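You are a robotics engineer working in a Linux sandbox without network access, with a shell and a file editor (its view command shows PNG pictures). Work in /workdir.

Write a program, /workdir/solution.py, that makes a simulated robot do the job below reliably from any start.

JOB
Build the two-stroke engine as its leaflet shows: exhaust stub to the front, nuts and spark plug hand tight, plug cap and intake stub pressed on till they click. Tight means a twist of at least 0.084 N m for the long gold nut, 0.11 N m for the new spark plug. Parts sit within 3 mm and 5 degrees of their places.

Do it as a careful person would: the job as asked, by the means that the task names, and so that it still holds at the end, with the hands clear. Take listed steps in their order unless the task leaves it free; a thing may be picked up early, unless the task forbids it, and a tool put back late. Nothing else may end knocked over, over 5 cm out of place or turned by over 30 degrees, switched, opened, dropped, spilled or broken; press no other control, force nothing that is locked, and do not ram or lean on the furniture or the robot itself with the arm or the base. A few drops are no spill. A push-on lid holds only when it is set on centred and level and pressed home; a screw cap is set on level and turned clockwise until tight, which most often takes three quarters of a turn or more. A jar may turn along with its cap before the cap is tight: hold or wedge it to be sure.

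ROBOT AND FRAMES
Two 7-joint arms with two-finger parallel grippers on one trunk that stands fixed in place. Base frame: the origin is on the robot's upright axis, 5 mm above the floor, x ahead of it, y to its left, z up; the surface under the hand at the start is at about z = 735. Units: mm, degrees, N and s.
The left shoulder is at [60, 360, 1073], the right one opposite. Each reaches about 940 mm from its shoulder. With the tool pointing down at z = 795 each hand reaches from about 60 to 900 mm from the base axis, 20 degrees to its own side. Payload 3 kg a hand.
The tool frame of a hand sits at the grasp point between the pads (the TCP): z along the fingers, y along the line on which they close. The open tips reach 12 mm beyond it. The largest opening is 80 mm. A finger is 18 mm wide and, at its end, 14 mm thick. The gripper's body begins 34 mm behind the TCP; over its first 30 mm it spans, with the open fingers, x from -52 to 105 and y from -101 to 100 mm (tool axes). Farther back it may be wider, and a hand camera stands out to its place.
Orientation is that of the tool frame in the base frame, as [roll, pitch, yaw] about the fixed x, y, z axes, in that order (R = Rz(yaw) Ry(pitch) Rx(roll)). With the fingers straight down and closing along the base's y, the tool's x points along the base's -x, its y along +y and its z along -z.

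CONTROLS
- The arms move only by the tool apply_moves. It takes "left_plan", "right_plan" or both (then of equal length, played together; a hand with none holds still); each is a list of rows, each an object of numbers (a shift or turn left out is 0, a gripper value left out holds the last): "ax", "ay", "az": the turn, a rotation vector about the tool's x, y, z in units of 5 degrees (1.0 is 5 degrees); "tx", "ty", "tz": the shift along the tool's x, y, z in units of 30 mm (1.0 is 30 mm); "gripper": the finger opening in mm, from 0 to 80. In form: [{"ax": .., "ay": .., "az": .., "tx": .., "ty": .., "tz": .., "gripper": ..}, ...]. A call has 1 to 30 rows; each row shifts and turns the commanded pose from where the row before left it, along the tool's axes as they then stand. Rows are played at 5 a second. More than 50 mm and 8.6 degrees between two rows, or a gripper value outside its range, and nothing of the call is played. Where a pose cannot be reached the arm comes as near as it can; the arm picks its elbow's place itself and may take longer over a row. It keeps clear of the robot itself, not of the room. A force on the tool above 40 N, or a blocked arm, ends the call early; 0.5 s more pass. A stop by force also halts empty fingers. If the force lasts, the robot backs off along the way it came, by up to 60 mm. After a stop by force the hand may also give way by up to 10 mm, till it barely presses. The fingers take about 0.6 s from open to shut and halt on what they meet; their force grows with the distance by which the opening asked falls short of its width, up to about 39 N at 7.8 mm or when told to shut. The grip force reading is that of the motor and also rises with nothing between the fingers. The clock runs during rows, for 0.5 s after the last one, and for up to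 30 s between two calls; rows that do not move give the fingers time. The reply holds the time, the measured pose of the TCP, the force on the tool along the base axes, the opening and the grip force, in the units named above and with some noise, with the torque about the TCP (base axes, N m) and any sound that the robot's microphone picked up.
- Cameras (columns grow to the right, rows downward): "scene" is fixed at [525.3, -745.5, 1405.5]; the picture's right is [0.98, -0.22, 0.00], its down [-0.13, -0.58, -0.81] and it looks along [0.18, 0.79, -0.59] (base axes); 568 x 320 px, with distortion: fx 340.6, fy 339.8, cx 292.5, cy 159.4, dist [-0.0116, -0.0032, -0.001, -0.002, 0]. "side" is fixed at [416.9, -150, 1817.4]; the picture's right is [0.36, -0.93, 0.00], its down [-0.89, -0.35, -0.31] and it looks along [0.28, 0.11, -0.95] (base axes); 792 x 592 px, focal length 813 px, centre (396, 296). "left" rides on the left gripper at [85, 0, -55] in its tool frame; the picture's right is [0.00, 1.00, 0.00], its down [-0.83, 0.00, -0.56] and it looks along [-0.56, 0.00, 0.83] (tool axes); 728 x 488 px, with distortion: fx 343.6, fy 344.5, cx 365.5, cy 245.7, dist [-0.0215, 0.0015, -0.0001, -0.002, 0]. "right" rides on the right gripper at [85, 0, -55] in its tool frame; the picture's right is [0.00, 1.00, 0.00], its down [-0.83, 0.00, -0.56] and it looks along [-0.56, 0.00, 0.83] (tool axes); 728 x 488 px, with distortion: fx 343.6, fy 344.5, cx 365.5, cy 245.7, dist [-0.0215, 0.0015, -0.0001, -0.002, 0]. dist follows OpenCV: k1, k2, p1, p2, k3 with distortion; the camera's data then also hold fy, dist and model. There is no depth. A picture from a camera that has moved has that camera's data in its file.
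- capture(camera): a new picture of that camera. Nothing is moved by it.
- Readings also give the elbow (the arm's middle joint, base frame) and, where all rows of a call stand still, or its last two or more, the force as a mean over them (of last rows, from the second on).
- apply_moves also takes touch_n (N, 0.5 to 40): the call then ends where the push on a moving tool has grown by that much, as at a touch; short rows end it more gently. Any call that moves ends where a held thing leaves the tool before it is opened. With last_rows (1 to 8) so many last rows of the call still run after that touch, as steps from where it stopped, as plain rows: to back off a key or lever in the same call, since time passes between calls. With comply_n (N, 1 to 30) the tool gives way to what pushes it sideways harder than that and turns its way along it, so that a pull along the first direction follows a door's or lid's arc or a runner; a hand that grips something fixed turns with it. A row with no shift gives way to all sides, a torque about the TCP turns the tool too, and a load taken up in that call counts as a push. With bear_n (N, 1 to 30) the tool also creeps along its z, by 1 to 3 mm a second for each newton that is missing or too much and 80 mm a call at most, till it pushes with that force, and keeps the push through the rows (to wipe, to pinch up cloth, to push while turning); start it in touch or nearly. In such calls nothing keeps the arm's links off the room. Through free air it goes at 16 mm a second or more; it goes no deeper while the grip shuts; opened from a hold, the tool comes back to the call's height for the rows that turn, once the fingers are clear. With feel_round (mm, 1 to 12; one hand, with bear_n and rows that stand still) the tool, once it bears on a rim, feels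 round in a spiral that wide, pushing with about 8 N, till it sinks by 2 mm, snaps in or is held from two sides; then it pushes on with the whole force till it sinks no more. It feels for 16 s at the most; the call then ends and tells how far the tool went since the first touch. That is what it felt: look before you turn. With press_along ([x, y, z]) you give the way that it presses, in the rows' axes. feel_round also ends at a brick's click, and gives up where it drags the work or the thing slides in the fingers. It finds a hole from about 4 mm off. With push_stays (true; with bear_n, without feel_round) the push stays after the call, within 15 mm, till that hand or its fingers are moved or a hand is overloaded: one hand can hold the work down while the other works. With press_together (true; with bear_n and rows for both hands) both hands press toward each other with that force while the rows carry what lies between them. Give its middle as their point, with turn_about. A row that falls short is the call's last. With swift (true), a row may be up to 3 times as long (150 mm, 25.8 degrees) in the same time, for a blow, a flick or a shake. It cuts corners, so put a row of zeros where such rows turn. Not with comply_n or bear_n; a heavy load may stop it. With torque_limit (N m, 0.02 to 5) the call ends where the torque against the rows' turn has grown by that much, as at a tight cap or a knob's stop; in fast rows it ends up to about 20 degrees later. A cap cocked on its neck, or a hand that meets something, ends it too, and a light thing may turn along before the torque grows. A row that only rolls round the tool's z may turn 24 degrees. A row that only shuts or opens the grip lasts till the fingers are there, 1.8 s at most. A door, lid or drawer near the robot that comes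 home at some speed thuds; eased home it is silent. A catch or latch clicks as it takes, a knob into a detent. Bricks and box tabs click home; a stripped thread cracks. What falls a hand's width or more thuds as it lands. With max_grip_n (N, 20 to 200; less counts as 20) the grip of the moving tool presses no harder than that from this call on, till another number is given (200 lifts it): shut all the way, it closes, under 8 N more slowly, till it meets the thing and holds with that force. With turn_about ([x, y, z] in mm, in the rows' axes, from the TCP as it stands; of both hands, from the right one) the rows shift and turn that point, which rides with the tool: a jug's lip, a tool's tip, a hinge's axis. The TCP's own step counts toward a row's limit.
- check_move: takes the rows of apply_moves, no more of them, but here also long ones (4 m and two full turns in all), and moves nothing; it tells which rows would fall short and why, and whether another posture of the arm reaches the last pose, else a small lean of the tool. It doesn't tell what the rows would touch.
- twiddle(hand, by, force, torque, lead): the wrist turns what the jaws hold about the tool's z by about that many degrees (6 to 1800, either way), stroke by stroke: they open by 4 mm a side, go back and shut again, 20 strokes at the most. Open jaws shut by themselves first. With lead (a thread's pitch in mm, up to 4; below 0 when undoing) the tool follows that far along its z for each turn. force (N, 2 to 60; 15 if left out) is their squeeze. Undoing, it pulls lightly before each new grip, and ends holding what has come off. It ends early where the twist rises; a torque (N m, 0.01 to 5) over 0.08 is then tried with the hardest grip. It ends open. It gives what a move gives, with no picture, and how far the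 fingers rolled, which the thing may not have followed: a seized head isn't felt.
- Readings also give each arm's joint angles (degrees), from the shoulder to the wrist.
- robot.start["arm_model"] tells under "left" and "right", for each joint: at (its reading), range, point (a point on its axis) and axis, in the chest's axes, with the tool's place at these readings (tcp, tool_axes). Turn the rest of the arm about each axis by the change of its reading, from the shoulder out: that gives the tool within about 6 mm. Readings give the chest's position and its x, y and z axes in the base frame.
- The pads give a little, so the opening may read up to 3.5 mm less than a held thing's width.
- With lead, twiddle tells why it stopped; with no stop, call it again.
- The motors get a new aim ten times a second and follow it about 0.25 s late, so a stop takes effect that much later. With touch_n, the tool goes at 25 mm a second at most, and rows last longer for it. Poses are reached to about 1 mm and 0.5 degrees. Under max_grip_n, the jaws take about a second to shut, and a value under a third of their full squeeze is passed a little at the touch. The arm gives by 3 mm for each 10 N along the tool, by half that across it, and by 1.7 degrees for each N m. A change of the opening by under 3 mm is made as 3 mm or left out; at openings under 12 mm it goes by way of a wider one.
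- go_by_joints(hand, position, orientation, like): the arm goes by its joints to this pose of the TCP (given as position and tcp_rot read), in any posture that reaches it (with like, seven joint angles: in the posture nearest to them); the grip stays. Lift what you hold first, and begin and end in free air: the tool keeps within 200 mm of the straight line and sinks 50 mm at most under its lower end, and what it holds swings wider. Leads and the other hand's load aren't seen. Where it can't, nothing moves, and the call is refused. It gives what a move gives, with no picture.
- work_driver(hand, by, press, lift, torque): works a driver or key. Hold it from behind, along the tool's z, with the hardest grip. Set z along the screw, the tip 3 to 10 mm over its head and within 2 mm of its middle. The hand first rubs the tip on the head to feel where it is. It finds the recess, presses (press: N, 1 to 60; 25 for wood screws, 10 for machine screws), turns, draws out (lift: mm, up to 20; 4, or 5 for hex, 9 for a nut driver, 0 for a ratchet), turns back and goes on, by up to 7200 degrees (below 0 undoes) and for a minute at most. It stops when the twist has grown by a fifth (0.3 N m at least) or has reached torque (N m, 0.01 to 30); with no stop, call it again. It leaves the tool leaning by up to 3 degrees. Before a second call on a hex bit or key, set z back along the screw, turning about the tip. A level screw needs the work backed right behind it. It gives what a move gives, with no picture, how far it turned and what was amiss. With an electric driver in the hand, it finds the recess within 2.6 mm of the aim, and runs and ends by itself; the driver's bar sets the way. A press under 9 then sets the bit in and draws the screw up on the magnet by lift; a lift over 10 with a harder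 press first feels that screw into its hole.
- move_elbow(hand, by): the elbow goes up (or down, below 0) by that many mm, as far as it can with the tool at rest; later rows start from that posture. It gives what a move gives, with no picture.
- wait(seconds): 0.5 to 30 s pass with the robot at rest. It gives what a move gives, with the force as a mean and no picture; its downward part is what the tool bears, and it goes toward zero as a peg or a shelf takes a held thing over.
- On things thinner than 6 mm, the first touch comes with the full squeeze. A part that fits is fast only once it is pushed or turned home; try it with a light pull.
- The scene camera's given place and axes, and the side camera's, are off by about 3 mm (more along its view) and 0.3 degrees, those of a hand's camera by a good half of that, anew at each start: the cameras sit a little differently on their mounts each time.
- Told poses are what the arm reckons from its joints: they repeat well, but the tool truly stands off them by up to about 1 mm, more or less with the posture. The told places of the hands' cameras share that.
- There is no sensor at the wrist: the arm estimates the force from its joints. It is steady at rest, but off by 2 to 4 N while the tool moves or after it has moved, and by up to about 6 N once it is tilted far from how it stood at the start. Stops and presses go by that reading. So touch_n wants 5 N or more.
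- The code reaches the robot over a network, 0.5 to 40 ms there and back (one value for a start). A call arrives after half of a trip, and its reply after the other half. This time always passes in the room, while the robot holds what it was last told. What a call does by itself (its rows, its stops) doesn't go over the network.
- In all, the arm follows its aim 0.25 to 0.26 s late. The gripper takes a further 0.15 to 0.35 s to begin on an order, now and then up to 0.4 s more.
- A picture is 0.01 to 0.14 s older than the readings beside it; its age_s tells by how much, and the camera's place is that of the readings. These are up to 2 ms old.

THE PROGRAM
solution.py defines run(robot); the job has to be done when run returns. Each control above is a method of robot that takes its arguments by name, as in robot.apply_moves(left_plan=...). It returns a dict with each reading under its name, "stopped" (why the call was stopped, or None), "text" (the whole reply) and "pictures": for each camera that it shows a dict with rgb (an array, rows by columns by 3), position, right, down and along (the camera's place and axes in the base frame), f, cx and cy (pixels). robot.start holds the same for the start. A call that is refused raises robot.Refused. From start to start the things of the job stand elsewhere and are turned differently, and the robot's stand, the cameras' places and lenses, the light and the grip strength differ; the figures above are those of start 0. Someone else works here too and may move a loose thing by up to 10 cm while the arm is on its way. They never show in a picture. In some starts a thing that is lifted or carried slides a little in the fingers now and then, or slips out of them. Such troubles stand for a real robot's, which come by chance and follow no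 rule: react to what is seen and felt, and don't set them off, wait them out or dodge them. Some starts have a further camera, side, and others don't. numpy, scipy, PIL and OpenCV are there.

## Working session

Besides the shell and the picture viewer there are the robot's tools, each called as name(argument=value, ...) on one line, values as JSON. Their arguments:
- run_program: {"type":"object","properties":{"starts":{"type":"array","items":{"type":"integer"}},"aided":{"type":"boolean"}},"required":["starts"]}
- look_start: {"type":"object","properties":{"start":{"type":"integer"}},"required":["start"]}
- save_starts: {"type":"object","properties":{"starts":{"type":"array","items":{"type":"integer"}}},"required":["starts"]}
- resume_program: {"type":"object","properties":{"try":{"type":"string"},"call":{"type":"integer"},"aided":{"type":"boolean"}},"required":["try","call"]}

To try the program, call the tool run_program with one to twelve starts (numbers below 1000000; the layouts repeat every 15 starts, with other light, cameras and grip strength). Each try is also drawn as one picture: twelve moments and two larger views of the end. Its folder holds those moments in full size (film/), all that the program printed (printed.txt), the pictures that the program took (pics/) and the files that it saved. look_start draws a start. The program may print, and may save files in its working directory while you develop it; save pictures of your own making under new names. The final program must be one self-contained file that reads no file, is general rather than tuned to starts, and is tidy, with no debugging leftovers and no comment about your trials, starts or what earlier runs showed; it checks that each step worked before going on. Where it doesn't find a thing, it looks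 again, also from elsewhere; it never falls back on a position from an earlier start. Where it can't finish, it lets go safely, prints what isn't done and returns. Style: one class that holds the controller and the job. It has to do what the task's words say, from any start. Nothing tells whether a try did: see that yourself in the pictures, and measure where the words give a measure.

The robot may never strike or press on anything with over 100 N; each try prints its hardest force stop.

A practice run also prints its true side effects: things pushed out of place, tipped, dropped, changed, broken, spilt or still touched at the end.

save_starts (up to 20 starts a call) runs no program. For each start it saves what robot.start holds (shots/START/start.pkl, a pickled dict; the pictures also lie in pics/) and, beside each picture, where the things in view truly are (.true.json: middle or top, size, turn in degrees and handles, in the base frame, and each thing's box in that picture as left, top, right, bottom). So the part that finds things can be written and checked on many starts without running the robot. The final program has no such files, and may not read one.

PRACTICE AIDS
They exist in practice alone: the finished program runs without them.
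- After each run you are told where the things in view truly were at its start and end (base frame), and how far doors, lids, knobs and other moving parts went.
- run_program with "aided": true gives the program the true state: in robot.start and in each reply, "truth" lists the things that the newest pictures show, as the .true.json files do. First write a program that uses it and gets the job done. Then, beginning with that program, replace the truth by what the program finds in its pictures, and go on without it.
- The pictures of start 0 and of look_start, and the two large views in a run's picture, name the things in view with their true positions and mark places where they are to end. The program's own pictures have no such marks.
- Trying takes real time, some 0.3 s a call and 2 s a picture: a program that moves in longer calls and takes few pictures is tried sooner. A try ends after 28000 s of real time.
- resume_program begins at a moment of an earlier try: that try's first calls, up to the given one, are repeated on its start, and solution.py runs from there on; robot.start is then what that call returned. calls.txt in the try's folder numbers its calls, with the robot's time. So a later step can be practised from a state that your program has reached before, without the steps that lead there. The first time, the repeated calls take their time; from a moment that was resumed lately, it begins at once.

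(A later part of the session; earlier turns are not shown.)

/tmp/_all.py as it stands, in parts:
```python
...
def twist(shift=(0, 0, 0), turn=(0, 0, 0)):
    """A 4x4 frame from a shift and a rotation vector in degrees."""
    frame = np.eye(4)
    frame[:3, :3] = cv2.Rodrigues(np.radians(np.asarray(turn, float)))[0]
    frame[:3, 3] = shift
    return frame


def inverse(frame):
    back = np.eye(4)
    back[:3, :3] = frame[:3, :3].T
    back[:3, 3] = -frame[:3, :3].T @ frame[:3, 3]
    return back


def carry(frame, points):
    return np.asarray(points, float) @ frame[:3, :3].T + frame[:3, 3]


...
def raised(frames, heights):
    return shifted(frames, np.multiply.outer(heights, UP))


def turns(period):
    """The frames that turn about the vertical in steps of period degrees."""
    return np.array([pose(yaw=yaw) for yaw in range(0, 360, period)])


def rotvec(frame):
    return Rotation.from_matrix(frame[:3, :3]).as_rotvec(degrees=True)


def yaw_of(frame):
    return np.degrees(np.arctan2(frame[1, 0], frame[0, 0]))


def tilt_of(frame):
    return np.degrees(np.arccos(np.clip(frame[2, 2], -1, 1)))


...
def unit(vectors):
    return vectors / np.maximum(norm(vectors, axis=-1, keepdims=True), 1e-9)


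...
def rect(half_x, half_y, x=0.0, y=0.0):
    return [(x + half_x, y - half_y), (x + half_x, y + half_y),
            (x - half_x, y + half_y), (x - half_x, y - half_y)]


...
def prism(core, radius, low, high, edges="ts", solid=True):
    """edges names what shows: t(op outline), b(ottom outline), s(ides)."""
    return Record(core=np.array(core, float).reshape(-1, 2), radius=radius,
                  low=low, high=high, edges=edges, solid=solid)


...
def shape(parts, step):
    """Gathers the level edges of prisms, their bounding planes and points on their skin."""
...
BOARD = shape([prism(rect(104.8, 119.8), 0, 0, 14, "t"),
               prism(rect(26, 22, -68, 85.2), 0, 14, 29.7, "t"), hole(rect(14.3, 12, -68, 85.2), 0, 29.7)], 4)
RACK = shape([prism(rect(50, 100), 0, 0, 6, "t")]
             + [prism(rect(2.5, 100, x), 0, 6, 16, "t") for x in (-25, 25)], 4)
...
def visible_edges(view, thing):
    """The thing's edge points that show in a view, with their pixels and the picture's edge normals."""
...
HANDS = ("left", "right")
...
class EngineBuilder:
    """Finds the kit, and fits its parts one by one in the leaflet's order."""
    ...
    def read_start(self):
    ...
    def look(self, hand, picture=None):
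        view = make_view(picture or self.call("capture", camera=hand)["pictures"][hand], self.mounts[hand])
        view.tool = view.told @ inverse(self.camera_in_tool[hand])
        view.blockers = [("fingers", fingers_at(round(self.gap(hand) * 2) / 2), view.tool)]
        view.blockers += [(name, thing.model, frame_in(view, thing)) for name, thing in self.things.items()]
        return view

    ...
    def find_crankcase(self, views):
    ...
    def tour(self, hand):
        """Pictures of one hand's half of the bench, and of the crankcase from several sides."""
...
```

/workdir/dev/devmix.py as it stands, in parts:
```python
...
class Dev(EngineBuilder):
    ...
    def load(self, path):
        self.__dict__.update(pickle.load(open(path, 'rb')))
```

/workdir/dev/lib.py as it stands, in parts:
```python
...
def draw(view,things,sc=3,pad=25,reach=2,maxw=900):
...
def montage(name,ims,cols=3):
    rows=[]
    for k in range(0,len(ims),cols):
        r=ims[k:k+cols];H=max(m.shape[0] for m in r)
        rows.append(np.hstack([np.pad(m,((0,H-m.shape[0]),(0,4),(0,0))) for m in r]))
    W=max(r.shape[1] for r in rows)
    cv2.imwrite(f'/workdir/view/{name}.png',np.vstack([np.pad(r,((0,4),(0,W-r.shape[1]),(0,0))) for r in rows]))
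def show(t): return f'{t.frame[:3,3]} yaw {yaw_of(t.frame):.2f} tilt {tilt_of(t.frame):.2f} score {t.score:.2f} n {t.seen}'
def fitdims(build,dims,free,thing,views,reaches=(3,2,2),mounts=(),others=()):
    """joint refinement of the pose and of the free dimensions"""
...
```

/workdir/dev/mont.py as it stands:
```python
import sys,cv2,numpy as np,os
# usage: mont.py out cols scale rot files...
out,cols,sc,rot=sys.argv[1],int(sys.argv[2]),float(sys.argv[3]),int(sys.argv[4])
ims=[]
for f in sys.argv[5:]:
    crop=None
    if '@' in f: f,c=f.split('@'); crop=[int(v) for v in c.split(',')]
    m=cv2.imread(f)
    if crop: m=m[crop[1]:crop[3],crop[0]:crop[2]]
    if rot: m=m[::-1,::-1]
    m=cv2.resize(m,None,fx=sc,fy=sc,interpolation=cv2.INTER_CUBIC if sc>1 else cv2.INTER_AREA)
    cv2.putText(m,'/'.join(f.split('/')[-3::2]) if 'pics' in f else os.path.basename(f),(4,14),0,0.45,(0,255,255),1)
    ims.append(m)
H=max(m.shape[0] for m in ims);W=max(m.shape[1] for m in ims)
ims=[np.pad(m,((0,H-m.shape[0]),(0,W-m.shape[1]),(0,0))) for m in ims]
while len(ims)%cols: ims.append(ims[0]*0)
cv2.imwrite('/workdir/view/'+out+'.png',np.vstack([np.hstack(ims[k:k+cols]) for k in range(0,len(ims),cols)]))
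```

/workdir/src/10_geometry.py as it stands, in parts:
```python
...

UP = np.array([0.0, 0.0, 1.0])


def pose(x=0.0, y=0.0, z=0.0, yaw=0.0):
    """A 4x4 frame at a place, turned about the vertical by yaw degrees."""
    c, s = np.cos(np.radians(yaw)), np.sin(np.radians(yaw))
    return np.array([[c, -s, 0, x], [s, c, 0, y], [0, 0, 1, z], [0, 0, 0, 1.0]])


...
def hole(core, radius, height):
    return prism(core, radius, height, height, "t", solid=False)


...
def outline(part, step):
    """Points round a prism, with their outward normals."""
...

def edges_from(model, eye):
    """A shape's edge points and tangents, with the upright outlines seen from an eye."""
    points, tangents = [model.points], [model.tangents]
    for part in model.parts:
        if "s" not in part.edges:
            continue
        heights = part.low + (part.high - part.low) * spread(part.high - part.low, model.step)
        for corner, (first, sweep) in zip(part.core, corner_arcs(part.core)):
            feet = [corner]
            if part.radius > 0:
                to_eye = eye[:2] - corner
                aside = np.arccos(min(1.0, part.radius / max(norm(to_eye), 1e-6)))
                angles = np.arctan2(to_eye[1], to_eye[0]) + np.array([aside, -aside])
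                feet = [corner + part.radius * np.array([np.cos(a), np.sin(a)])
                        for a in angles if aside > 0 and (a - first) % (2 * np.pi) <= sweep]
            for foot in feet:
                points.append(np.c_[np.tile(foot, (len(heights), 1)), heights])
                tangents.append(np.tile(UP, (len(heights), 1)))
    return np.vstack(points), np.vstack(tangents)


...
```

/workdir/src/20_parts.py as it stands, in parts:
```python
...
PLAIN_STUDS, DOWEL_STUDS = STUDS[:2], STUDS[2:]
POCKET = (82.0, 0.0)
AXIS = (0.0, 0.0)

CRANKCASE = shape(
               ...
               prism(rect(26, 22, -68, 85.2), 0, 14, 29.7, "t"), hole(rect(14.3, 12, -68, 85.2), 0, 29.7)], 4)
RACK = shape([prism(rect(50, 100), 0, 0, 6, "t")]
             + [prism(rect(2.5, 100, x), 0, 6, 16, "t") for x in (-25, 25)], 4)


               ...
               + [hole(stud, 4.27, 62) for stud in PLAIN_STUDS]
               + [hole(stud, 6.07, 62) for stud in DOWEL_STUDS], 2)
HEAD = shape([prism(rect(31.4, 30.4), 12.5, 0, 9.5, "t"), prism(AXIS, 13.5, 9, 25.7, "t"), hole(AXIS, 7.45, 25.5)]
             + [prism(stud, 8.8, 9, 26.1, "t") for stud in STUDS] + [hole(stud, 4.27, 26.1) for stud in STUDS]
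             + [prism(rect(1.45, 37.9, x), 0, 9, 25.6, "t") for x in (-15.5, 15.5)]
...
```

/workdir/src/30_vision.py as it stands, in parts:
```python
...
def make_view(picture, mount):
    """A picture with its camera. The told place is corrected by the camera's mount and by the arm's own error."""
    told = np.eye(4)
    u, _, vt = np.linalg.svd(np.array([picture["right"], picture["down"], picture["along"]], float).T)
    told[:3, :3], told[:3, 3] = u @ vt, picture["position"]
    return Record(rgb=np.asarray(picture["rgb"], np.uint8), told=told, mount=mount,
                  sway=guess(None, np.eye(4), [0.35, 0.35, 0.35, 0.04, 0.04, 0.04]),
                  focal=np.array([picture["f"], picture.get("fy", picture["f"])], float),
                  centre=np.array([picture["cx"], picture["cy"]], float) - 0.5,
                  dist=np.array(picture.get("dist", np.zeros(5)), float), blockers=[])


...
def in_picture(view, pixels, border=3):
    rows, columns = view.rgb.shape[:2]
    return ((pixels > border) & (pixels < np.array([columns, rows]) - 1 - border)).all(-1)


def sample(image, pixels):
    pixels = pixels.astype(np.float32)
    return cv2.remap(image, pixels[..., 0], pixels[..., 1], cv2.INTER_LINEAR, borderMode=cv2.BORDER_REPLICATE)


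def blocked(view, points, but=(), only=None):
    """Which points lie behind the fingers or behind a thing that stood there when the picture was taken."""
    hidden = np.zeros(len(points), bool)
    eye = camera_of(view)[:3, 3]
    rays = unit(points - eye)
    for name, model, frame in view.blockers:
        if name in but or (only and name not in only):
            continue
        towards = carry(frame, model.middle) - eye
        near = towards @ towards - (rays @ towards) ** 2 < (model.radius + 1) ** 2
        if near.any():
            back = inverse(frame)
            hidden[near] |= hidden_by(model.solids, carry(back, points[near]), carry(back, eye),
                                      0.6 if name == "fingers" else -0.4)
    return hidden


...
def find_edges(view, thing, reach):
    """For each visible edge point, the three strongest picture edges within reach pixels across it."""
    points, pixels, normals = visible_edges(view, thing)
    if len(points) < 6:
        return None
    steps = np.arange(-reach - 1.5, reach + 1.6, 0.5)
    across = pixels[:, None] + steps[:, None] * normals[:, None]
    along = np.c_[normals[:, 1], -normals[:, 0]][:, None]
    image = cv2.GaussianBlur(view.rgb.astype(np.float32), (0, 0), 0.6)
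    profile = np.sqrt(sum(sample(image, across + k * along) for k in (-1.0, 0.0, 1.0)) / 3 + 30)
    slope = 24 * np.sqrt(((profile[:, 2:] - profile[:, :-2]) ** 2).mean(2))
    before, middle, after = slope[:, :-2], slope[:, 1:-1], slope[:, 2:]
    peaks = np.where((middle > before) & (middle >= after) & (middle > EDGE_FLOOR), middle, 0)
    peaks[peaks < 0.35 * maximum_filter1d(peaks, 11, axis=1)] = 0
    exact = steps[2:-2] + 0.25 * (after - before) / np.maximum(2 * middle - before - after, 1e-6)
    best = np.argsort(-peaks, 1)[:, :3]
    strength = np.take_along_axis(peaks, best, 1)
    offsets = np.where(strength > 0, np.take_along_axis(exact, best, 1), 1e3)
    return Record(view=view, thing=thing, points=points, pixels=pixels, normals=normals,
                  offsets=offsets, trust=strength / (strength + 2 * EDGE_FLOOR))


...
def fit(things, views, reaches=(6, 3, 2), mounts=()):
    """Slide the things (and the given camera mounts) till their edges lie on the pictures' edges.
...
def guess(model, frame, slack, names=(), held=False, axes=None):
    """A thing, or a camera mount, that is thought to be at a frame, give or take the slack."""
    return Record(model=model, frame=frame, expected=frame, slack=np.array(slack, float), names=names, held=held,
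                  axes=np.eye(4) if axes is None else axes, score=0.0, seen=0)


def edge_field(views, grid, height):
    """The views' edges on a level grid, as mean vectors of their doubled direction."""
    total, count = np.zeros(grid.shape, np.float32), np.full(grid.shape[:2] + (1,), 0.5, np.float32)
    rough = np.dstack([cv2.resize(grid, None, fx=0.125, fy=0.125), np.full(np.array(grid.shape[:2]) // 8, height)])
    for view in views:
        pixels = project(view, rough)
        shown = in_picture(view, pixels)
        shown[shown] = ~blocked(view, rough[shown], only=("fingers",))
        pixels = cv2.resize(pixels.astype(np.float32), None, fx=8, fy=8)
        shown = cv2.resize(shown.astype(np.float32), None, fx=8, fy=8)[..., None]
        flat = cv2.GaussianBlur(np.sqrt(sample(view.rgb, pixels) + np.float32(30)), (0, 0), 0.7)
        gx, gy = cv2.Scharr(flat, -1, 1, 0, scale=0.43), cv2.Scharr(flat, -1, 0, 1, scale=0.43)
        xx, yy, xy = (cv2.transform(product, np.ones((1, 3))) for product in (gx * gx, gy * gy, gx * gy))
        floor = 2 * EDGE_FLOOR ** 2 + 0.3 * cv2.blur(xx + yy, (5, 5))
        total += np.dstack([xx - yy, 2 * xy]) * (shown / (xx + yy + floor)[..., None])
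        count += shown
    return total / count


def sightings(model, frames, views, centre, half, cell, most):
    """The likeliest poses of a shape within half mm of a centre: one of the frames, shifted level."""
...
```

```bash
cd /workdir; for i in 0 1 2 3 4 5 6 7 8 9 10 11; do echo -n "$i: "; grep -o '[0-9][0-9]:[0-9][0-9]:[0-9][0-9]' runs/013_start$i/log.txt | tr '\n' ' '; grep -c '#' runs/013_start$i/log.txt; done; grep -h '#' runs/013_start*/log.txt | cut -c1-300 | head; python3 - <<'EOF'
import json,pickle,numpy as np
En=pickle.load(open('dev/engines.pkl','rb'))
print(sorted({t['name'] for t in json.load(open('runs/013_start0/truth.json'))}))
for i in range(12):
    T=json.load(open(f'runs/013_start{i}/truth.json'));E=En[i];y=np.degrees(np.arctan2(E[1,0],E[0,0]))
    print(i,[(t['name'][:8],(np.linalg.inv(E)@[*t['centre'],1])[:3].round().tolist(),round(t['yaw']-y),t['size']) for t in T if 'leaf' in t['name']])
EOF
ls runs/013_start0/pics | head -40 | tr '\n' ' '; python3 dev/mont.py tour 4 0.62 0 runs/013_start1/pics/0{01,02,03,04,05,06,07,08,09,10,11,12,13,14}_*.png
```

```text
0: 01:47:19 01:47:44 01:48:03 0
1: 01:47:21 01:47:44 01:48:02 0
2: 01:47:09 01:47:32 01:47:50 0
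3: 01:47:33 01:47:59 01:48:16 0
4: 01:47:33 01:47:59 01:48:16 0
5: 01:47:35 01:48:00 01:48:17 0
6: 01:47:35 01:47:59 01:48:16 0
7: 01:47:21 01:47:44 01:48:04 0
8: 01:47:09 01:47:33 01:47:51 0
9: 01:47:20 01:47:44 01:48:03 0
10: 01:47:09 01:47:32 01:47:50 0
11: 01:47:09 01:47:31 01:47:48 0
['copper head gasket', 'finned cylinder barrel', 'green base gasket', 'hollow dowel', 'long gold nut', 'new spark plug', 'reed valve', 'small finned head', 'thick black washer']
0 []
1 []
2 []
3 []
4 []
5 []
6 []
7 []
8 []
9 []
10 []
11 []
000_left.json 000_left.png 000_right.json 000_right.png 000_scene.json 000_scene.png 000_side.json 000_side.png 004_left.json 004_left.png 006_left.json 006_left.png 009_left.json 009_left.png 011_left.json 011_left.png 014_left.json 014_left.png 016_left.json 016_left.png 019_left.json 019_left.png 023_right.json 023_right.png 025_right.json 025_right.png 027_right.json 027_right.png 030_right.json 030_right.png 032_right.json 032_right.png 035_right.json 035_right.png 037_right.json 037_right.png [ WARN:0@0.010] global loadsave.cpp:275 findDecoder imread_('runs/013_start1/pics/001_*.png'): can't open/read file: check file path/integrity
Traceback (most recent call last):
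  File "/workdir/dev/mont.py", line 11, in <module>
    m=cv2.resize(m,None,fx=sc,fy=sc,interpolation=cv2.INTER_CUBIC if sc>1 else cv2.INTER_AREA)
cv2.error: OpenCV(4.12.0) /io/opencv/modules/imgproc/src/resize.cpp:4208: error: (-215:Assertion failed) !ssize.empty() in function 'resize'
```

run_program(starts=[12,13,14], aided=true)

```text
start 12: the program ran to its end; ended at 49 s after 30 calls; force stops 0; side effects: none; picture: runs/014_start12/film.png
truly, at the start (base frame, mm): green base gasket middle [650.0, 439.0, 762.0], turned -95.0 degrees; copper head gasket middle [759.0, 430.0, 762.0], turned -95.0 degrees; finned cylinder barrel middle [415.0, 98.0, 776.0], turned 3.0 degrees; small finned head middle [680.0, 297.0, 758.0], turned -49.0 degrees; hollow dowel middle [766.0, 14.0, 753.0], turned 30.0 degrees; hollow dowel middle [752.0, -24.0, 753.0], turned 149.0 degrees; thick black washer middle [517.0, -77.0, 770.0], turned -87.0 degrees; thick black washer middle [520.0, -127.0, 770.0], turned -87.0 degrees; thick black washer middle [523.0, -176.0, 770.0], turned -87.0 degrees; thick black washer middle [526.0, -226.0, 770.0], turned -87.0 degrees; reed valve middle [727.0, 157.0, 762.0], turned -169.0 degrees; long gold nut middle [466.0, -79.0, 768.0], turned -87.0 degrees; long gold nut middle [468.0, -129.0, 768.0], turned -87.0 degrees; long gold nut middle [471.0, -179.0, 768.0], turned -87.0 degrees; long gold nut middle [474.0, -229.0, 768.0], turned -87.0 degrees; new spark plug middle [583.0, -173.0, 784.0], turned -87.0 degrees
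truly, at the end (base frame, mm): green base gasket middle [650.0, 439.0, 762.0], turned -95.0 degrees; copper head gasket middle [759.0, 430.0, 762.0], turned -95.0 degrees; finned cylinder barrel middle [415.0, 98.0, 776.0], turned 3.0 degrees; small finned head middle [680.0, 297.0, 758.0], turned -49.0 degrees; hollow dowel middle [766.0, 14.0, 753.0], turned 30.0 degrees; hollow dowel middle [752.0, -24.0, 753.0], turned 149.0 degrees; thick black washer middle [517.0, -77.0, 770.0], turned -87.0 degrees; thick black washer middle [520.0, -127.0, 770.0], turned -87.0 degrees; thick black washer middle [523.0, -176.0, 770.0], turned -87.0 degrees; thick black washer middle [526.0, -226.0, 770.0], turned -87.0 degrees; reed valve middle [727.0, 157.0, 762.0], turned -169.0 degrees; long gold nut middle [466.0, -79.0, 768.0], turned -87.0 degrees; long gold nut middle [468.0, -129.0, 768.0], turned -87.0 degrees; long gold nut middle [471.0, -179.0, 768.0], turned -87.0 degrees; long gold nut middle [474.0, -229.0, 768.0], turned -87.0 degrees; new spark plug middle [583.0, -173.0, 784.0], turned -87.0 degrees

start 13: the program ran to its end; ended at 48 s after 30 calls; force stops 0; side effects: none; picture: runs/014_start13/film.png
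truly, at the start (base frame, mm): green base gasket middle [811.0, 339.0, 765.0], turned -107.0 degrees; copper head gasket middle [916.0, 306.0, 765.0], turned -107.0 degrees; finned cylinder barrel middle [513.0, 217.0, 779.0], turned -71.0 degrees; small finned head middle [701.0, 199.0, 761.0], turned 124.0 degrees; hollow dowel middle [490.0, -173.0, 756.0], turned 31.0 degrees; hollow dowel middle [750.0, -409.0, 756.0], turned 25.0 degrees; thick black washer middle [636.0, -174.0, 773.0], turned -100.0 degrees; thick black washer middle [627.0, -223.0, 773.0], turned -100.0 degrees; thick black washer middle [618.0, -272.0, 773.0], turned -100.0 degrees; thick black washer middle [609.0, -322.0, 773.0], turned -100.0 degrees; reed valve middle [840.0, -346.0, 765.0], turned 108.0 degrees; long gold nut middle [585.0, -164.0, 771.0], turned -100.0 degrees; long gold nut middle [576.0, -214.0, 771.0], turned -100.0 degrees; long gold nut middle [567.0, -263.0, 771.0], turned -100.0 degrees; long gold nut middle [558.0, -312.0, 771.0], turned -100.0 degrees; new spark plug middle [677.0, -283.0, 788.0], turned -100.0 degrees
truly, at the end (base frame, mm): green base gasket middle [811.0, 339.0, 765.0], turned -107.0 degrees; copper head gasket middle [916.0, 306.0, 765.0], turned -107.0 degrees; finned cylinder barrel middle [513.0, 217.0, 779.0], turned -71.0 degrees; small finned head middle [701.0, 199.0, 761.0], turned 124.0 degrees; hollow dowel middle [490.0, -173.0, 756.0], turned 31.0 degrees; hollow dowel middle [750.0, -409.0, 756.0], turned 25.0 degrees; thick black washer middle [636.0, -174.0, 773.0], turned -100.0 degrees; thick black washer middle [627.0, -223.0, 773.0], turned -100.0 degrees; thick black washer middle [618.0, -272.0, 773.0],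 turned -100.0 degrees; thick black washer middle [609.0, -322.0, 773.0], turned -100.0 degrees; reed valve middle [840.0, -346.0, 765.0], turned 108.0 degrees; long gold nut middle [585.0, -164.0, 771.0], turned -100.0 degrees; long gold nut middle [576.0, -214.0, 771.0], turned -100.0 degrees; long gold nut middle [567.0, -263.0, 771.0], turned -100.0 degrees; long gold nut middle [558.0, -312.0, 771.0], turned -100.0 degrees; new spark plug middle [677.0, -283.0, 788.0], turned -100.0 degrees

start 14: the program ran to its end; ended at 50 s after 30 calls; force stops 0; side effects: none; picture: runs/014_start14/film.png
truly, at the start (base frame, mm): green base gasket middle [579.0, 506.0, 759.0], turned -81.0 degrees; copper head gasket middle [688.0, 524.0, 759.0], turned -81.0 degrees; finned cylinder barrel middle [397.0, 303.0, 773.0], turned 134.0 degrees; small finned head middle [669.0, 387.0, 755.0], turned -167.0 degrees; hollow dowel middle [533.0, -100.0, 750.0], turned -158.0 degrees; hollow dowel middle [568.0, 37.0, 747.0], turned 113.0 degrees; thick black washer middle [657.0, -30.0, 767.0], turned -90.0 degrees; thick black washer middle [657.0, -80.0, 767.0], turned -90.0 degrees; thick black washer middle [657.0, -130.0, 767.0], turned -90.0 degrees; thick black washer middle [657.0, -180.0, 767.0], turned -90.0 degrees; reed valve middle [501.0, 121.0, 759.0], turned 81.0 degrees; long gold nut middle [605.0, -30.0, 765.0], turned -90.0 degrees; long gold nut middle [605.0, -80.0, 765.0], turned -90.0 degrees; long gold nut middle [605.0, -130.0, 765.0], turned -90.0 degrees; long gold nut middle [605.0, -180.0, 765.0], turned -90.0 degrees; new spark plug middle [717.0, -130.0, 781.0], turned -90.0 degrees
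truly, at the end (base frame, mm): green base gasket middle [579.0, 506.0, 759.0], turned -81.0 degrees; copper head gasket middle [688.0, 524.0, 759.0], turned -81.0 degrees; finned cylinder barrel middle [397.0, 303.0, 773.0], turned 134.0 degrees; small finned head middle [669.0, 387.0, 755.0], turned -167.0 degrees; hollow dowel middle [533.0, -100.0, 750.0], turned -158.0 degrees; hollow dowel middle [568.0, 37.0, 747.0], turned 113.0 degrees; thick black washer middle [657.0, -30.0, 767.0], turned -90.0 degrees; thick black washer middle [657.0, -80.0, 767.0], turned -90.0 degrees; thick black washer middle [657.0, -130.0, 767.0], turned -90.0 degrees; thick black washer middle [657.0, -180.0, 767.0], turned -90.0 degrees; reed valve middle [501.0, 121.0, 759.0], turned 81.0 degrees; long gold nut middle [605.0, -30.0, 765.0], turned -90.0 degrees; long gold nut middle [605.0, -80.0, 765.0], turned -90.0 degrees; long gold nut middle [605.0, -130.0, 765.0], turned -90.0 degrees; long gold nut middle [605.0, -180.0, 765.0], turned -90.0 degrees; new spark plug middle [717.0, -130.0, 781.0], turned -90.0 degrees
```

```bash
cd /workdir; python3 dev/mont.py tour 4 0.62 1 $(ls runs/013_start1/pics/*_{left,right}.png)
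```

```text
(no output)
```

View /workdir/view/tour.png

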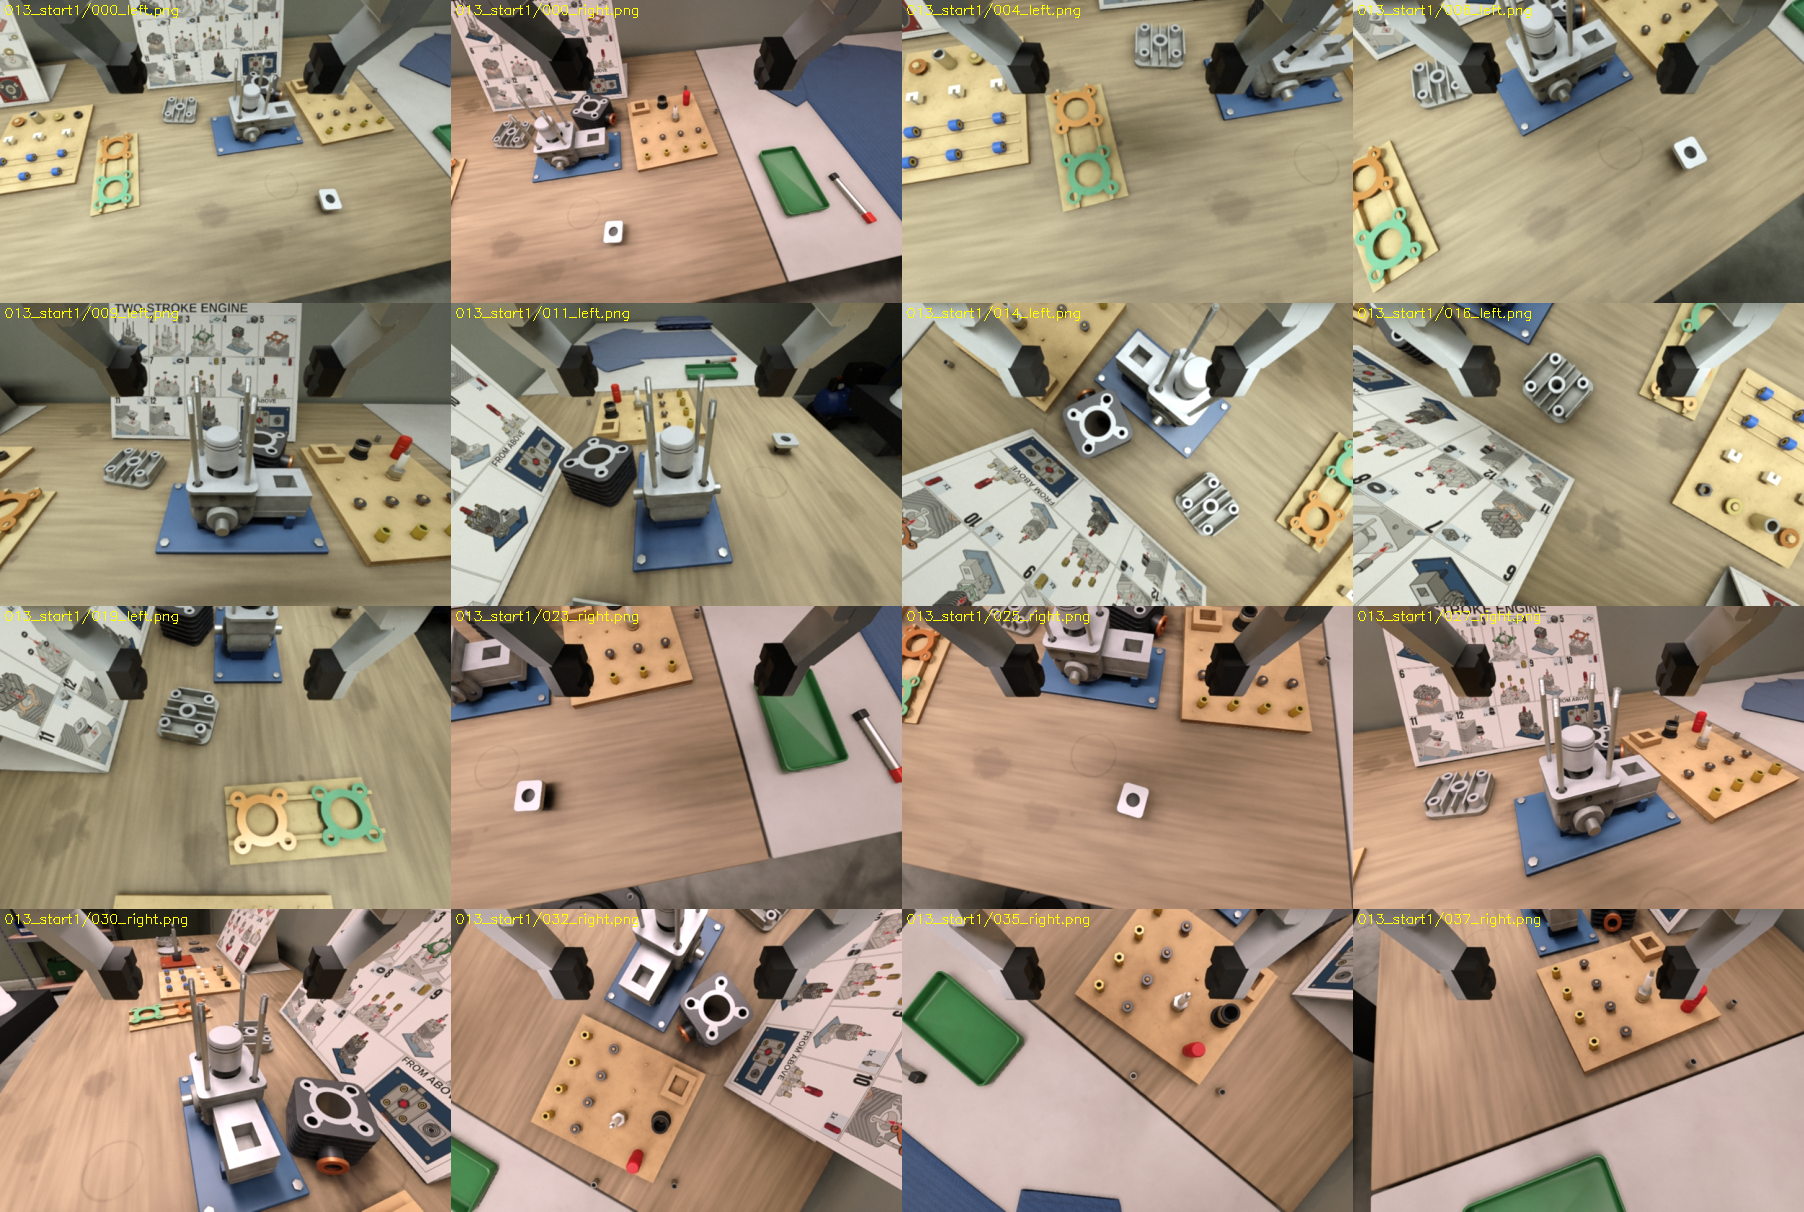

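```bash
cd /workdir && python3 - <<'EOF'
p='src/30_vision.py'; s=open(p).read()
s=s.replace('''    return Record(rgb=np.asarray(picture["rgb"], np.uint8), told=told, mount=mount,
''','''    rgb = np.asarray(picture["rgb"], np.uint8)
    return Record(rgb=rgb, smooth=cv2.GaussianBlur(rgb.astype(np.float32), (0, 0), 0.6), told=told, mount=mount,
''')
s=s.replace('''    image = cv2.GaussianBlur(view.rgb.astype(np.float32), (0, 0), 0.6)
    profile = np.sqrt(sum(sample(image,''','''    profile = np.sqrt(sum(sample(view.smooth,''')
s=s.replace('def blocked(view, points, but=(), only=None):','def blocked(view, points, but=()):').replace("if name in but or (only and name not in only):","if name in but:")
s=s.replace('''        shown = in_picture(view, pixels)
        shown[shown] = ~blocked(view, rough[shown], only=("fingers",))
''','''        shown = in_picture(view, pixels) & (unit(view.told[:3, 3] - rough)[..., 2] > 0.45)
        shown[shown] = ~blocked(view, rough[shown])
        if not shown.any():
            continue
''')
open(p,'w').write(s)
EOF
cat >> dev/lib.py <<'EOF'
import time
def rundir(i): return f'/workdir/runs/013_start{i}' if i<12 else f'/workdir/runs/014_start{i}'
def picture(path):
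    p=json.load(open(path.replace('.png','.json')));p['rgb']=cv2.imread(path)[:,:,::-1].copy();return p
def offline(i):
    s=EngineBuilder(Record(start=pickle.load(open(f'/workdir/shots/{i}/start.pkl','rb'))));s.read_start()
    s.tour=lambda h:[s.look(h,picture(f)) for f in sorted(glob.glob(rundir(i)+f'/pics/*_{h}.png'))[1:]]
    s.truth=json.load(open(rundir(i)+'/truth.json'))
    return s
EOF
cat > /tmp/c1.py <<'EOF'
exec(open('/workdir/dev/lib.py').read())
out={}
for i in map(int,sys.argv[1:]):
    s=offline(i);t0=time.time()
    V=[s.look(h,s.robot.start['pictures'][h]) for h in HANDS]
    E=s.things['crankcase']=s.find_crankcase(V);f0=E.frame
    for h in HANDS: V+=s.tour(h)
    M=[s.mounts[h] for h in HANDS];E.slack=np.array([10,10,10,.003,.003,5])
    fit([E],V,(12,7,4),M);s.bench=E.frame[2,3];t1=time.time()
    for v in V: v.blockers[1:]=[('crankcase',E.model,E.frame)]
    F=[E]
    for n,m,dy in(('board',BOARD,-280),('rack',RACK,330)):
        R=[]
        for sc,f in sightings(m,raised(turns(3)[75:106],s.bench),V,E.frame[:2,3]+(30,dy),(220,200),2.5,3):
            g=guess(m,f,[10,10,3,.003,.003,5],(n,));fit([g],V,(6,3));R.append((g.score,sc,g))
        R.sort(key=lambda r:-r[0]);g=R[0][2];F.append(g);s.things[n]=g;print('   ',n,show(g),[(round(float(a),2),round(float(b),2)) for a,b,_ in R])
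    t2=time.time()
    fit(F,V,(3,2,2),M+[v.sway for v in V])
    print(i,show(E),'moved',E.frame[:3,3]-f0[:3,3],'z',[round(g.frame[2,3],1) for g in F],f'{t1-t0:.1f} {t2-t1:.1f} {time.time()-t2:.1f}')
    print('    mounts',[np.r_[m.frame[:3,3],rotvec(m.frame)] for m in M],'sway',np.std([np.r_[v.sway.frame[:3,3],rotvec(v.sway.frame)] for v in V],0))
    pickle.dump((s.things,s.mounts,[v.sway for v in V]),open(f'/tmp/cal{i}.pkl','wb'))
EOF
export OMP_NUM_THREADS=1; python3 /tmp/c1.py 0 1 2 3 4 5 6 7 > /tmp/a.txt & python3 /tmp/c1.py 8 9 10 11 12 13 14 > /tmp/b.txt; wait; cat /tmp/a.txt /tmp/b.txt | sed 's/np.float64//g; s/array//g' | grep -v mounts; grep mounts /tmp/a.txt | head -3
```

```text
    board [ 773.6  -244.92  733.8 ] yaw -78.04 tilt 0.00 score 0.78 n 2503 [(0.78, 0.66), (0.49, 0.3), (0.37, 0.3)]
    rack [645.39 361.64 734.17] yaw -70.25 tilt 0.00 score 0.54 n 2578 [(0.54, 0.34), (0.33, 0.21), (0.32, 0.19)]
0 [671.4   42.6  735.68] yaw -81.00 tilt 0.00 score 0.90 n 6401 moved [ 1.45 -1.24  1.97] z [(735.7), (735.7), (735.5)] 2.8 1.6 0.5
    board [ 770.63 -261.73  729.2 ] yaw -76.37 tilt 0.00 score 0.89 n 2550 [(0.89, 0.55), (0.47, 0.26), (0.39, 0.28)]
    rack [560.41 305.39 729.16] yaw -75.93 tilt 0.00 score 0.60 n 2298 [(0.6, 0.34), (0.49, 0.3), (0.43, 0.21)]
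1 [675.23  -1.13 730.46] yaw -79.86 tilt 0.00 score 0.86 n 6548 moved [-0.84  2.84 -2.22] z [(730.5), (730.5), (730.2)] 2.7 1.7 0.5
    board [ 766.26 -164.61  741.37] yaw -74.12 tilt 0.00 score 0.93 n 2556 [(0.93, 0.63), (0.5, 0.28), (0.44, 0.28)]
    rack [603.97 408.88 741.02] yaw -77.91 tilt 0.00 score 0.63 n 2205 [(0.63, 0.4), (0.45, 0.22), (0.4, 0.21)]
2 [675.51  83.71 741.61] yaw -76.56 tilt 0.00 score 0.88 n 6139 moved [-2.52  1.13  2.87] z [(741.6), (741.8), (741.4)] 2.7 1.7 0.5
    board [ 566.96 -275.41  746.99] yaw -96.60 tilt 0.00 score 0.89 n 2312 [(0.89, 0.67), (0.49, 0.32), (0.39, 0.29)]
    rack [867.56 267.68 747.05] yaw -97.87 tilt 0.00 score 0.63 n 2743 [(0.63, 0.33), (0.33, 0.16), (0.25, 0.15)]
3 [664.04 -26.   747.5 ] yaw -97.96 tilt 0.00 score 0.91 n 6415 moved [-1.72 -0.8   2.66] z [(747.5), (747.7), (747.2)] 2.7 1.6 0.5
    board [ 662.84 -232.61  734.93] yaw -105.93 tilt 0.00 score 0.95 n 2554 [(0.95, 0.65), (0.51, 0.28), (0.41, 0.31)]
    rack [792.13 359.14 733.96] yaw -92.09 tilt 0.00 score 0.64 n 2670 [(0.64, 0.37), (0.5, 0.28), (0.43, 0.2)]
4 [665.49  52.29 734.79] yaw -100.96 tilt 0.00 score 0.90 n 6117 moved [-1.8  -0.38  2.79] z [(734.8), (735.3), (734.2)] 2.7 1.6 0.5
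    board [ 681.28 -108.68  746.97] yaw -86.73 tilt 0.00 score 0.92 n 2594 [(0.92, 0.58), (0.54, 0.28), (0.38, 0.28)]
    rack [678.17 525.85 746.15] yaw -90.66 tilt 0.00 score 0.51 n 2613 [(0.51, 0.3), (0.46, 0.24), (0.31, 0.2)]
5 [658.14 187.68 747.17] yaw -86.33 tilt 0.00 score 0.93 n 6096 moved [ 2.59 -0.87 -2.38] z [(747.2), (747.4), (746.5)] 2.6 1.6 0.5
    board [ 635.63 -114.5   743.91] yaw -85.32 tilt 0.00 score 0.90 n 2679 [(0.9, 0.59), (0.45, 0.28), (0.35, 0.29)]
    rack [652.5  455.48 743.54] yaw -80.83 tilt 0.00 score 0.61 n 2741 [(0.61, 0.36), (0.48, 0.29), (0.21, 0.22)]
6 [627.72 146.79 744.54] yaw -80.34 tilt 0.00 score 0.88 n 6419 moved [-2.76  1.47 -0.13] z [(744.5), (744.6), (744.4)] 2.7 1.6 0.5
    board [663.45 -59.91 733.36] yaw -93.22 tilt 0.00 score 0.91 n 2638 [(0.91, 0.66), (0.53, 0.3), (0.41, 0.29)]
    rack [619.54 538.03 732.26] yaw -75.97 tilt 0.00 score 0.63 n 2609 [(0.63, 0.33), (0.34, 0.19), (0.3, 0.19)]
7 [618.84 208.06 733.5 ] yaw -77.36 tilt 0.00 score 0.90 n 6309 moved [ 0.86 -0.54 -2.15] z [(733.5), (733.9), (732.8)] 2.7 1.6 0.5
    board [739.7   18.41 748.1 ] yaw -72.98 tilt 0.00 score 0.84 n 2561 [(0.84, 0.57), (0.43, 0.28), (0.36, 0.28)]
    rack [571.61 588.74 747.1 ] yaw -68.76 tilt 0.00 score 0.60 n 2320 [(0.6, 0.35), (0.4, 0.22), (0.24, 0.18)]
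8 [642.51 267.42 747.51] yaw -76.74 tilt 0.00 score 0.94 n 5961 moved [0.11 1.97 1.47] z [(747.5), (747.7), (746.9)] 2.8 1.7 0.5
    board [ 723.86 -258.7   750.27] yaw -80.59 tilt 0.00 score 0.83 n 2556 [(0.83, 0.67), (0.46, 0.29), (0.36, 0.28)]
    rack [650.45 300.36 749.59] yaw -71.52 tilt 0.00 score 0.60 n 2738 [(0.6, 0.41), (0.4, 0.21), (0.39, 0.21)]
9 [669.46  -2.49 750.35] yaw -88.21 tilt 0.00 score 0.84 n 6342 moved [ 0.28  0.33 -0.48] z [(750.4), (750.6), (750.2)] 2.8 1.6 0.5
    board [ 819.63 -247.9   746.41] yaw -82.74 tilt 0.00 score 0.94 n 2506 [(0.94, 0.61), (0.52, 0.26), (0.43, 0.29)]
    rack [635.53 355.66 745.82] yaw -82.08 tilt 0.00 score 0.62 n 2389 [(0.62, 0.36), (0.47, 0.28), (0.45, 0.27)]
10 [704.3   34.83 746.51] yaw -77.79 tilt 0.00 score 0.93 n 6359 moved [-1.24 -0.71 -6.39] z [(746.5), (746.7), (746.1)] 2.7 1.7 0.5
    board [ 585.3  -450.09  745.4 ] yaw -99.97 tilt 0.00 score 0.90 n 2196 [(0.9, 0.55), (0.45, 0.25), (0.36, 0.26)]
    rack [789.46 128.98 744.52] yaw -102.00 tilt 0.00 score 0.55 n 3076 [(0.55, 0.33), (0.49, 0.27), (0.46, 0.26)]
11 [ 680.48 -177.6   745.94] yaw -103.95 tilt 0.00 score 0.86 n 6377 moved [ 0.34 -0.16  1.07] z [(745.9), (746.5), (744.5)] 2.7 1.6 0.5
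    board [ 561.42 -149.    744.74] yaw -86.89 tilt 0.00 score 0.93 n 2515 [(0.93, 0.68), (0.45, 0.29), (0.39, 0.29)]
    rack [704.23 435.23 744.31] yaw -94.74 tilt 0.00 score 0.64 n 2623 [(0.64, 0.35), (0.53, 0.31), (0.26, 0.2)]
12 [603.46 111.15 745.43] yaw -91.05 tilt 0.00 score 0.88 n 6250 moved [-2.23  0.95  1.16] z [(745.4), (745.8), (745.0)] 2.7 1.6 0.5
    board [ 661.39 -255.22  748.58] yaw -100.48 tilt 0.00 score 0.89 n 2557 [(0.89, 0.57), (0.4, 0.29), (0.28, 0.26)]
    rack [863.4  321.89 747.31] yaw -107.41 tilt 0.00 score 0.57 n 2502 [(0.57, 0.36), (0.3, 0.16), (0.24, 0.14)]
13 [661.53  26.6  748.68] yaw -100.28 tilt 0.00 score 0.90 n 6467 moved [-2.19  3.31  3.4 ] z [(748.7), (749.2), (748.1)] 2.7 1.6 0.5
    board [ 697.13 -105.19  743.01] yaw -90.03 tilt 0.00 score 0.92 n 2489 [(0.92, 0.71), (0.52, 0.31), (0.39, 0.32)]
    rack [633.99 515.25 741.54] yaw -80.50 tilt 0.00 score 0.62 n 2513 [(0.62, 0.38), (0.51, 0.3), (0.28, 0.2)]
14 [615.5  169.91 742.91] yaw -79.18 tilt 0.00 score 0.89 n 6183 moved [-1.16 -0.22 -1.08] z [(742.9), (743.5), (742.2)] 2.7 1.6 0.5
    mounts [array([-0.56,  2.04,  0.11,  0.01,  0.03, -0.23]), array([ 0.58, -1.68,  1.1 , -0.17, -0.06, -0.16])] sway [0.45 0.46 0.49 0.06 0.08 0.05]
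    mounts [array([ 0.6 ,  0.79, -3.69, -0.21, -0.14, -0.07]), array([ 0.19, -0.94, -0.06,  0.09,  0.15,  0.03])] sway [0.34 0.33 0.31 0.03 0.04 0.06]
    mounts [array([ 1.25, -0.71, -3.22, -0.08, -0.06,  0.09]), array([ 1.93, -1.59,  1.2 , -0.06, -0.03,  0.04])] sway [0.18 0.26 0.3  0.03 0.03 0.04]
```

```bash
cd /workdir && cat >> dev/lib.py <<'EOF'
def calibrated(i):
    s=offline(i);things,s.mounts,sw=pickle.load(open(f'/tmp/cal{i}.pkl','rb'));s.things=things;s.bench=things['crankcase'].frame[2,3]
    V=[s.look(h,s.robot.start['pictures'][h]) for h in HANDS]+s.tour('left')+s.tour('right')
    for v,w in zip(V,sw): v.sway=w
    return s,V
EOF
cat > /tmp/l1.py <<'EOF'
exec(open('/workdir/dev/lib.py').read())
build=lambda d: shape([prism(rect(d.w,d.h/2,0,d.h/2),0,-2,0,'t')],6)
ims=[]
for i in map(int,sys.argv[1:]):
    s,V=calibrated(i);E=s.things['crankcase'].frame;t0=time.time()
    dims=dict(w=210.,h=297.);m=build(Record(**dims));R=[]
    for sc,f in sightings(m,raised(turns(2)[120:151],s.bench+1)@twist(turn=(64,0,0)),V,carry(E,(50,220,0))[:2],(120,200),4,4):
        g=guess(m,f,[30,10,10,3,1,1],('leaflet',));fit([g],V,(24,12,6,3));R.append((g.score,sc,g))
    R.sort(key=lambda r:-r[0]);g=R[0][2];L=inverse(E)@g.frame
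    print(i,L[:3,3],f'yaw {yaw_of(L):.1f} abs {yaw_of(g.frame):.1f} tilt {tilt_of(L):.1f}',[(round(float(a),2),round(float(b),2)) for a,b,_ in R],f'{time.time()-t0:.1f}')
    if i<2: fitdims(build,dims,['w','h'],g,V,(6,3,2));ims+=[draw(V[k],[g],1) for k in (0,4,6)]
if ims: montage('l',ims)
EOF
export OMP_NUM_THREADS=1; python3 /tmp/l1.py 0 1 2 3 4 5 6 > /tmp/a.txt & python3 /tmp/l1.py 7 8 9 10 11 12 13 14 > /tmp/b.txt; wait; cat /tmp/a.txt /tmp/b.txt
```

```text
0 [ 86.04 204.47   5.36] yaw 2.0 abs -79.0 tilt 60.1 [(1.0, 0.31), (0.66, 0.27), (0.65, 0.28), (0.59, 0.28)] 1.0
{'w': 209.98, 'h': 301.69}
[886.82 -10.4  741.02] yaw -79.02 tilt 60.08 score 1.00 n 986
1 [-47.01 205.97   5.58] yaw -2.0 abs -81.9 tilt 60.0 [(0.94, 0.28), (0.55, 0.25), (0.52, 0.26), (0.49, 0.24)] 1.1
{'w': 209.84, 'h': 309.58}
[869.7   81.38 736.04] yaw -81.85 tilt 60.04 score 0.94 n 1149
2 [ -9.91 204.98   5.48] yaw -4.2 abs -80.7 tilt 60.0 [(0.99, 0.31), (0.72, 0.29), (0.61, 0.26), (0.61, 0.28)] 1.0
3 [ 34.46 220.61   5.86] yaw -1.6 abs -99.6 tilt 60.1 [(0.94, 0.3), (0.58, 0.27), (0.56, 0.28), (0.53, 0.29)] 1.0
4 [ -0.06 212.08   5.65] yaw -0.0 abs -101.0 tilt 60.1 [(0.98, 0.32), (0.98, 0.31), (0.59, 0.3), (0.59, 0.31)] 1.1
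5 [ 39.47 199.26   5.52] yaw -2.4 abs -88.7 tilt 60.0 [(0.99, 0.31), (0.67, 0.29), (0.65, 0.26), (0.19, 0.12)] 1.1
6 [-14.27 215.56   5.5 ] yaw -0.5 abs -80.8 tilt 60.0 [(0.94, 0.29), (0.61, 0.24), (0.57, 0.26), (0.51, 0.25)] 1.0
7 [-58.35 210.69   5.49] yaw 0.1 abs -77.3 tilt 60.0 [(0.99, 0.32), (0.69, 0.25), (0.63, 0.3), (0.62, 0.2)] 1.0
8 [ 16.62 216.19   5.48] yaw 1.1 abs -75.7 tilt 60.1 [(0.97, 0.31), (0.63, 0.27), (0.57, 0.29), (0.27, 0.14)] 1.1
9 [ 12.51 215.29   5.45] yaw 0.4 abs -87.8 tilt 60.1 [(0.94, 0.29), (0.62, 0.22), (0.61, 0.25), (0.6, 0.27)] 1.0
10 [-48.76 216.87   5.85] yaw -0.2 abs -78.0 tilt 60.0 [(0.99, 0.3), (0.99, 0.29), (0.56, 0.23), (0.47, 0.22)] 1.0
11 [-97.72 195.81   5.81] yaw -3.6 abs -107.5 tilt 60.0 [(0.94, 0.31), (0.29, 0.18), (0.28, 0.18), (0.27, 0.18)] 1.1
12 [ 27.07 201.9    5.42] yaw -0.3 abs -91.3 tilt 60.0 [(0.96, 0.4), (0.57, 0.36), (0.29, 0.16), (0.27, 0.12)] 1.1
13 [-15.27 217.42   5.55] yaw -1.6 abs -101.9 tilt 60.0 [(1.0, 0.3), (0.74, 0.28), (0.6, 0.27), (0.53, 0.22)] 1.0
14 [-64.07 221.81   5.5 ] yaw 0.6 abs -78.6 tilt 60.1 [(0.96, 0.31), (0.57, 0.26), (0.56, 0.28), (0.54, 0.27)] 1.1
```

```bash
cd /workdir && python3 - <<'EOF'
p='src/10_geometry.py'; s=open(p).read()
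s=s.replace('''def edges_from(model, eye):''','''def with_rings(model, frame, *radii):
    """A shape with further edges: circles round the z axis of a frame."""
    for radius in radii:
        rim, normals = outline(hole(AXIS, radius, 0), model.step)
        model.points = np.vstack([model.points, rim @ frame[:3, :2].T + frame[:3, 3]])
        model.tangents = np.vstack([model.tangents, (normals[:, ::-1] * [-1, 1]) @ frame[:3, :2].T])
    return model


def edges_from(model, eye):''')
s=s.replace('UP = np.array([0.0, 0.0, 1.0])\n','UP = np.array([0.0, 0.0, 1.0])\nAXIS = (0.0, 0.0)\n')
open(p,'w').write(s)
p='src/20_parts.py'; s=open(p).read()
s=s.replace('AXIS = (0.0, 0.0)\n','')
s=s.replace('''RACK = shape([prism(rect(50, 100), 0, 0, 6, "t")]
             + [prism(rect(2.5, 100, x), 0, 6, 16, "t") for x in (-25, 25)], 4)
''','''RACK = shape([prism(rect(50, 100), 0, 0, 5.6, "t")] + [prism(rect(2.5, 100, x), 0, 6, 15.6, "") for x in (-25, 25)]
             + [hole((0, y), 20.85, 17.6) for y in (-55, 55)], 4)
LEAFLET = shape([hole(rect(210, 155, 0, 155), 0, 0)]
                + [prism(rect(210, 5, 0, y), 0, -3, 0, "") for y in range(5, 310, 10)], 6)
''')
s=s.replace('''               + [hole(stud, 6.07, 62) for stud in DOWEL_STUDS], 2)
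''','''               + [hole(stud, 6.07, 62) for stud in DOWEL_STUDS], 2)
BARREL = with_rings(BARREL, twist((0, -60, 27), (90, 0, 0)), 15, 8)
''')
open(p,'w').write(s)
EOF
cat > /tmp/b1.py <<'EOF'
exec(open('/workdir/dev/lib.py').read())
ims=[]
for i in (1,4,12,8):
    s,V=calibrated(i);t=[t for t in s.truth if 'barrel' in t['name']][0]
    f=pose(*t['centre'][:2],s.bench,t['yaw'])@pose(0,9);g=guess(BARREL,f,[3,3,1,.01,.01,3]);fit([g],V,(6,3,2));print(show(g),t['size'])
    P=BARREL.parts
    build=lambda d: with_rings(shape(P,2),twist((0,d.y,d.z),(90,0,0)),d.ro,d.ri)
    W=sorted(V,key=lambda v:-(visible_edges(v,g)[0][:,1]<-55).sum()/norm(v.told[:3,3]-g.frame[:3,3]))[:4]
    fitdims(build,dict(y=-63.,z=28.,ro=16.,ri=8.),['y','z','ro','ri'],g,W,(5,3,2));ims+=[draw(v,[g],3,10,maxw=380) for v in W[:2]]
montage('l',ims,4)
EOF
python3 /tmp/b1.py
```

```text
[803.75 -46.3  730.35] yaw -15.61 tilt 0.01 score 0.65 n 3792 [90.0, 105.0, 62.0]
{'y': -61.74, 'z': 26.02, 'ro': 16.44, 'ri': 8.99}
[803.88 -46.11 730.09] yaw -15.60 tilt 0.00 score 0.77 n 1275
[449.72  63.39 735.17] yaw -67.24 tilt 0.00 score 0.73 n 2386 [90.0, 105.0, 62.0]
{'y': -61.43, 'z': 26.54, 'ro': 16.81, 'ri': 16.79}
[449.82  63.32 735.13] yaw -67.24 tilt 0.00 score 0.78 n 2001
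[414.45 107.04 746.04] yaw 3.00 tilt 0.01 score 0.65 n 2604 [90.0, 105.0, 62.0]
{'y': -61.29, 'z': 25.51, 'ro': 16.57, 'ri': 8.9}
[414.54 106.6  746.58] yaw 2.92 tilt 0.01 score 0.73 n 1302
[482.59 422.54 747.55] yaw -5.31 tilt 0.00 score 0.77 n 3417 [90.0, 105.0, 62.0]
{'y': -61.71, 'z': 26.28, 'ro': 16.67, 'ri': 9.29}
[482.66 422.52 747.54] yaw -5.36 tilt 0.01 score 0.82 n 2007
```

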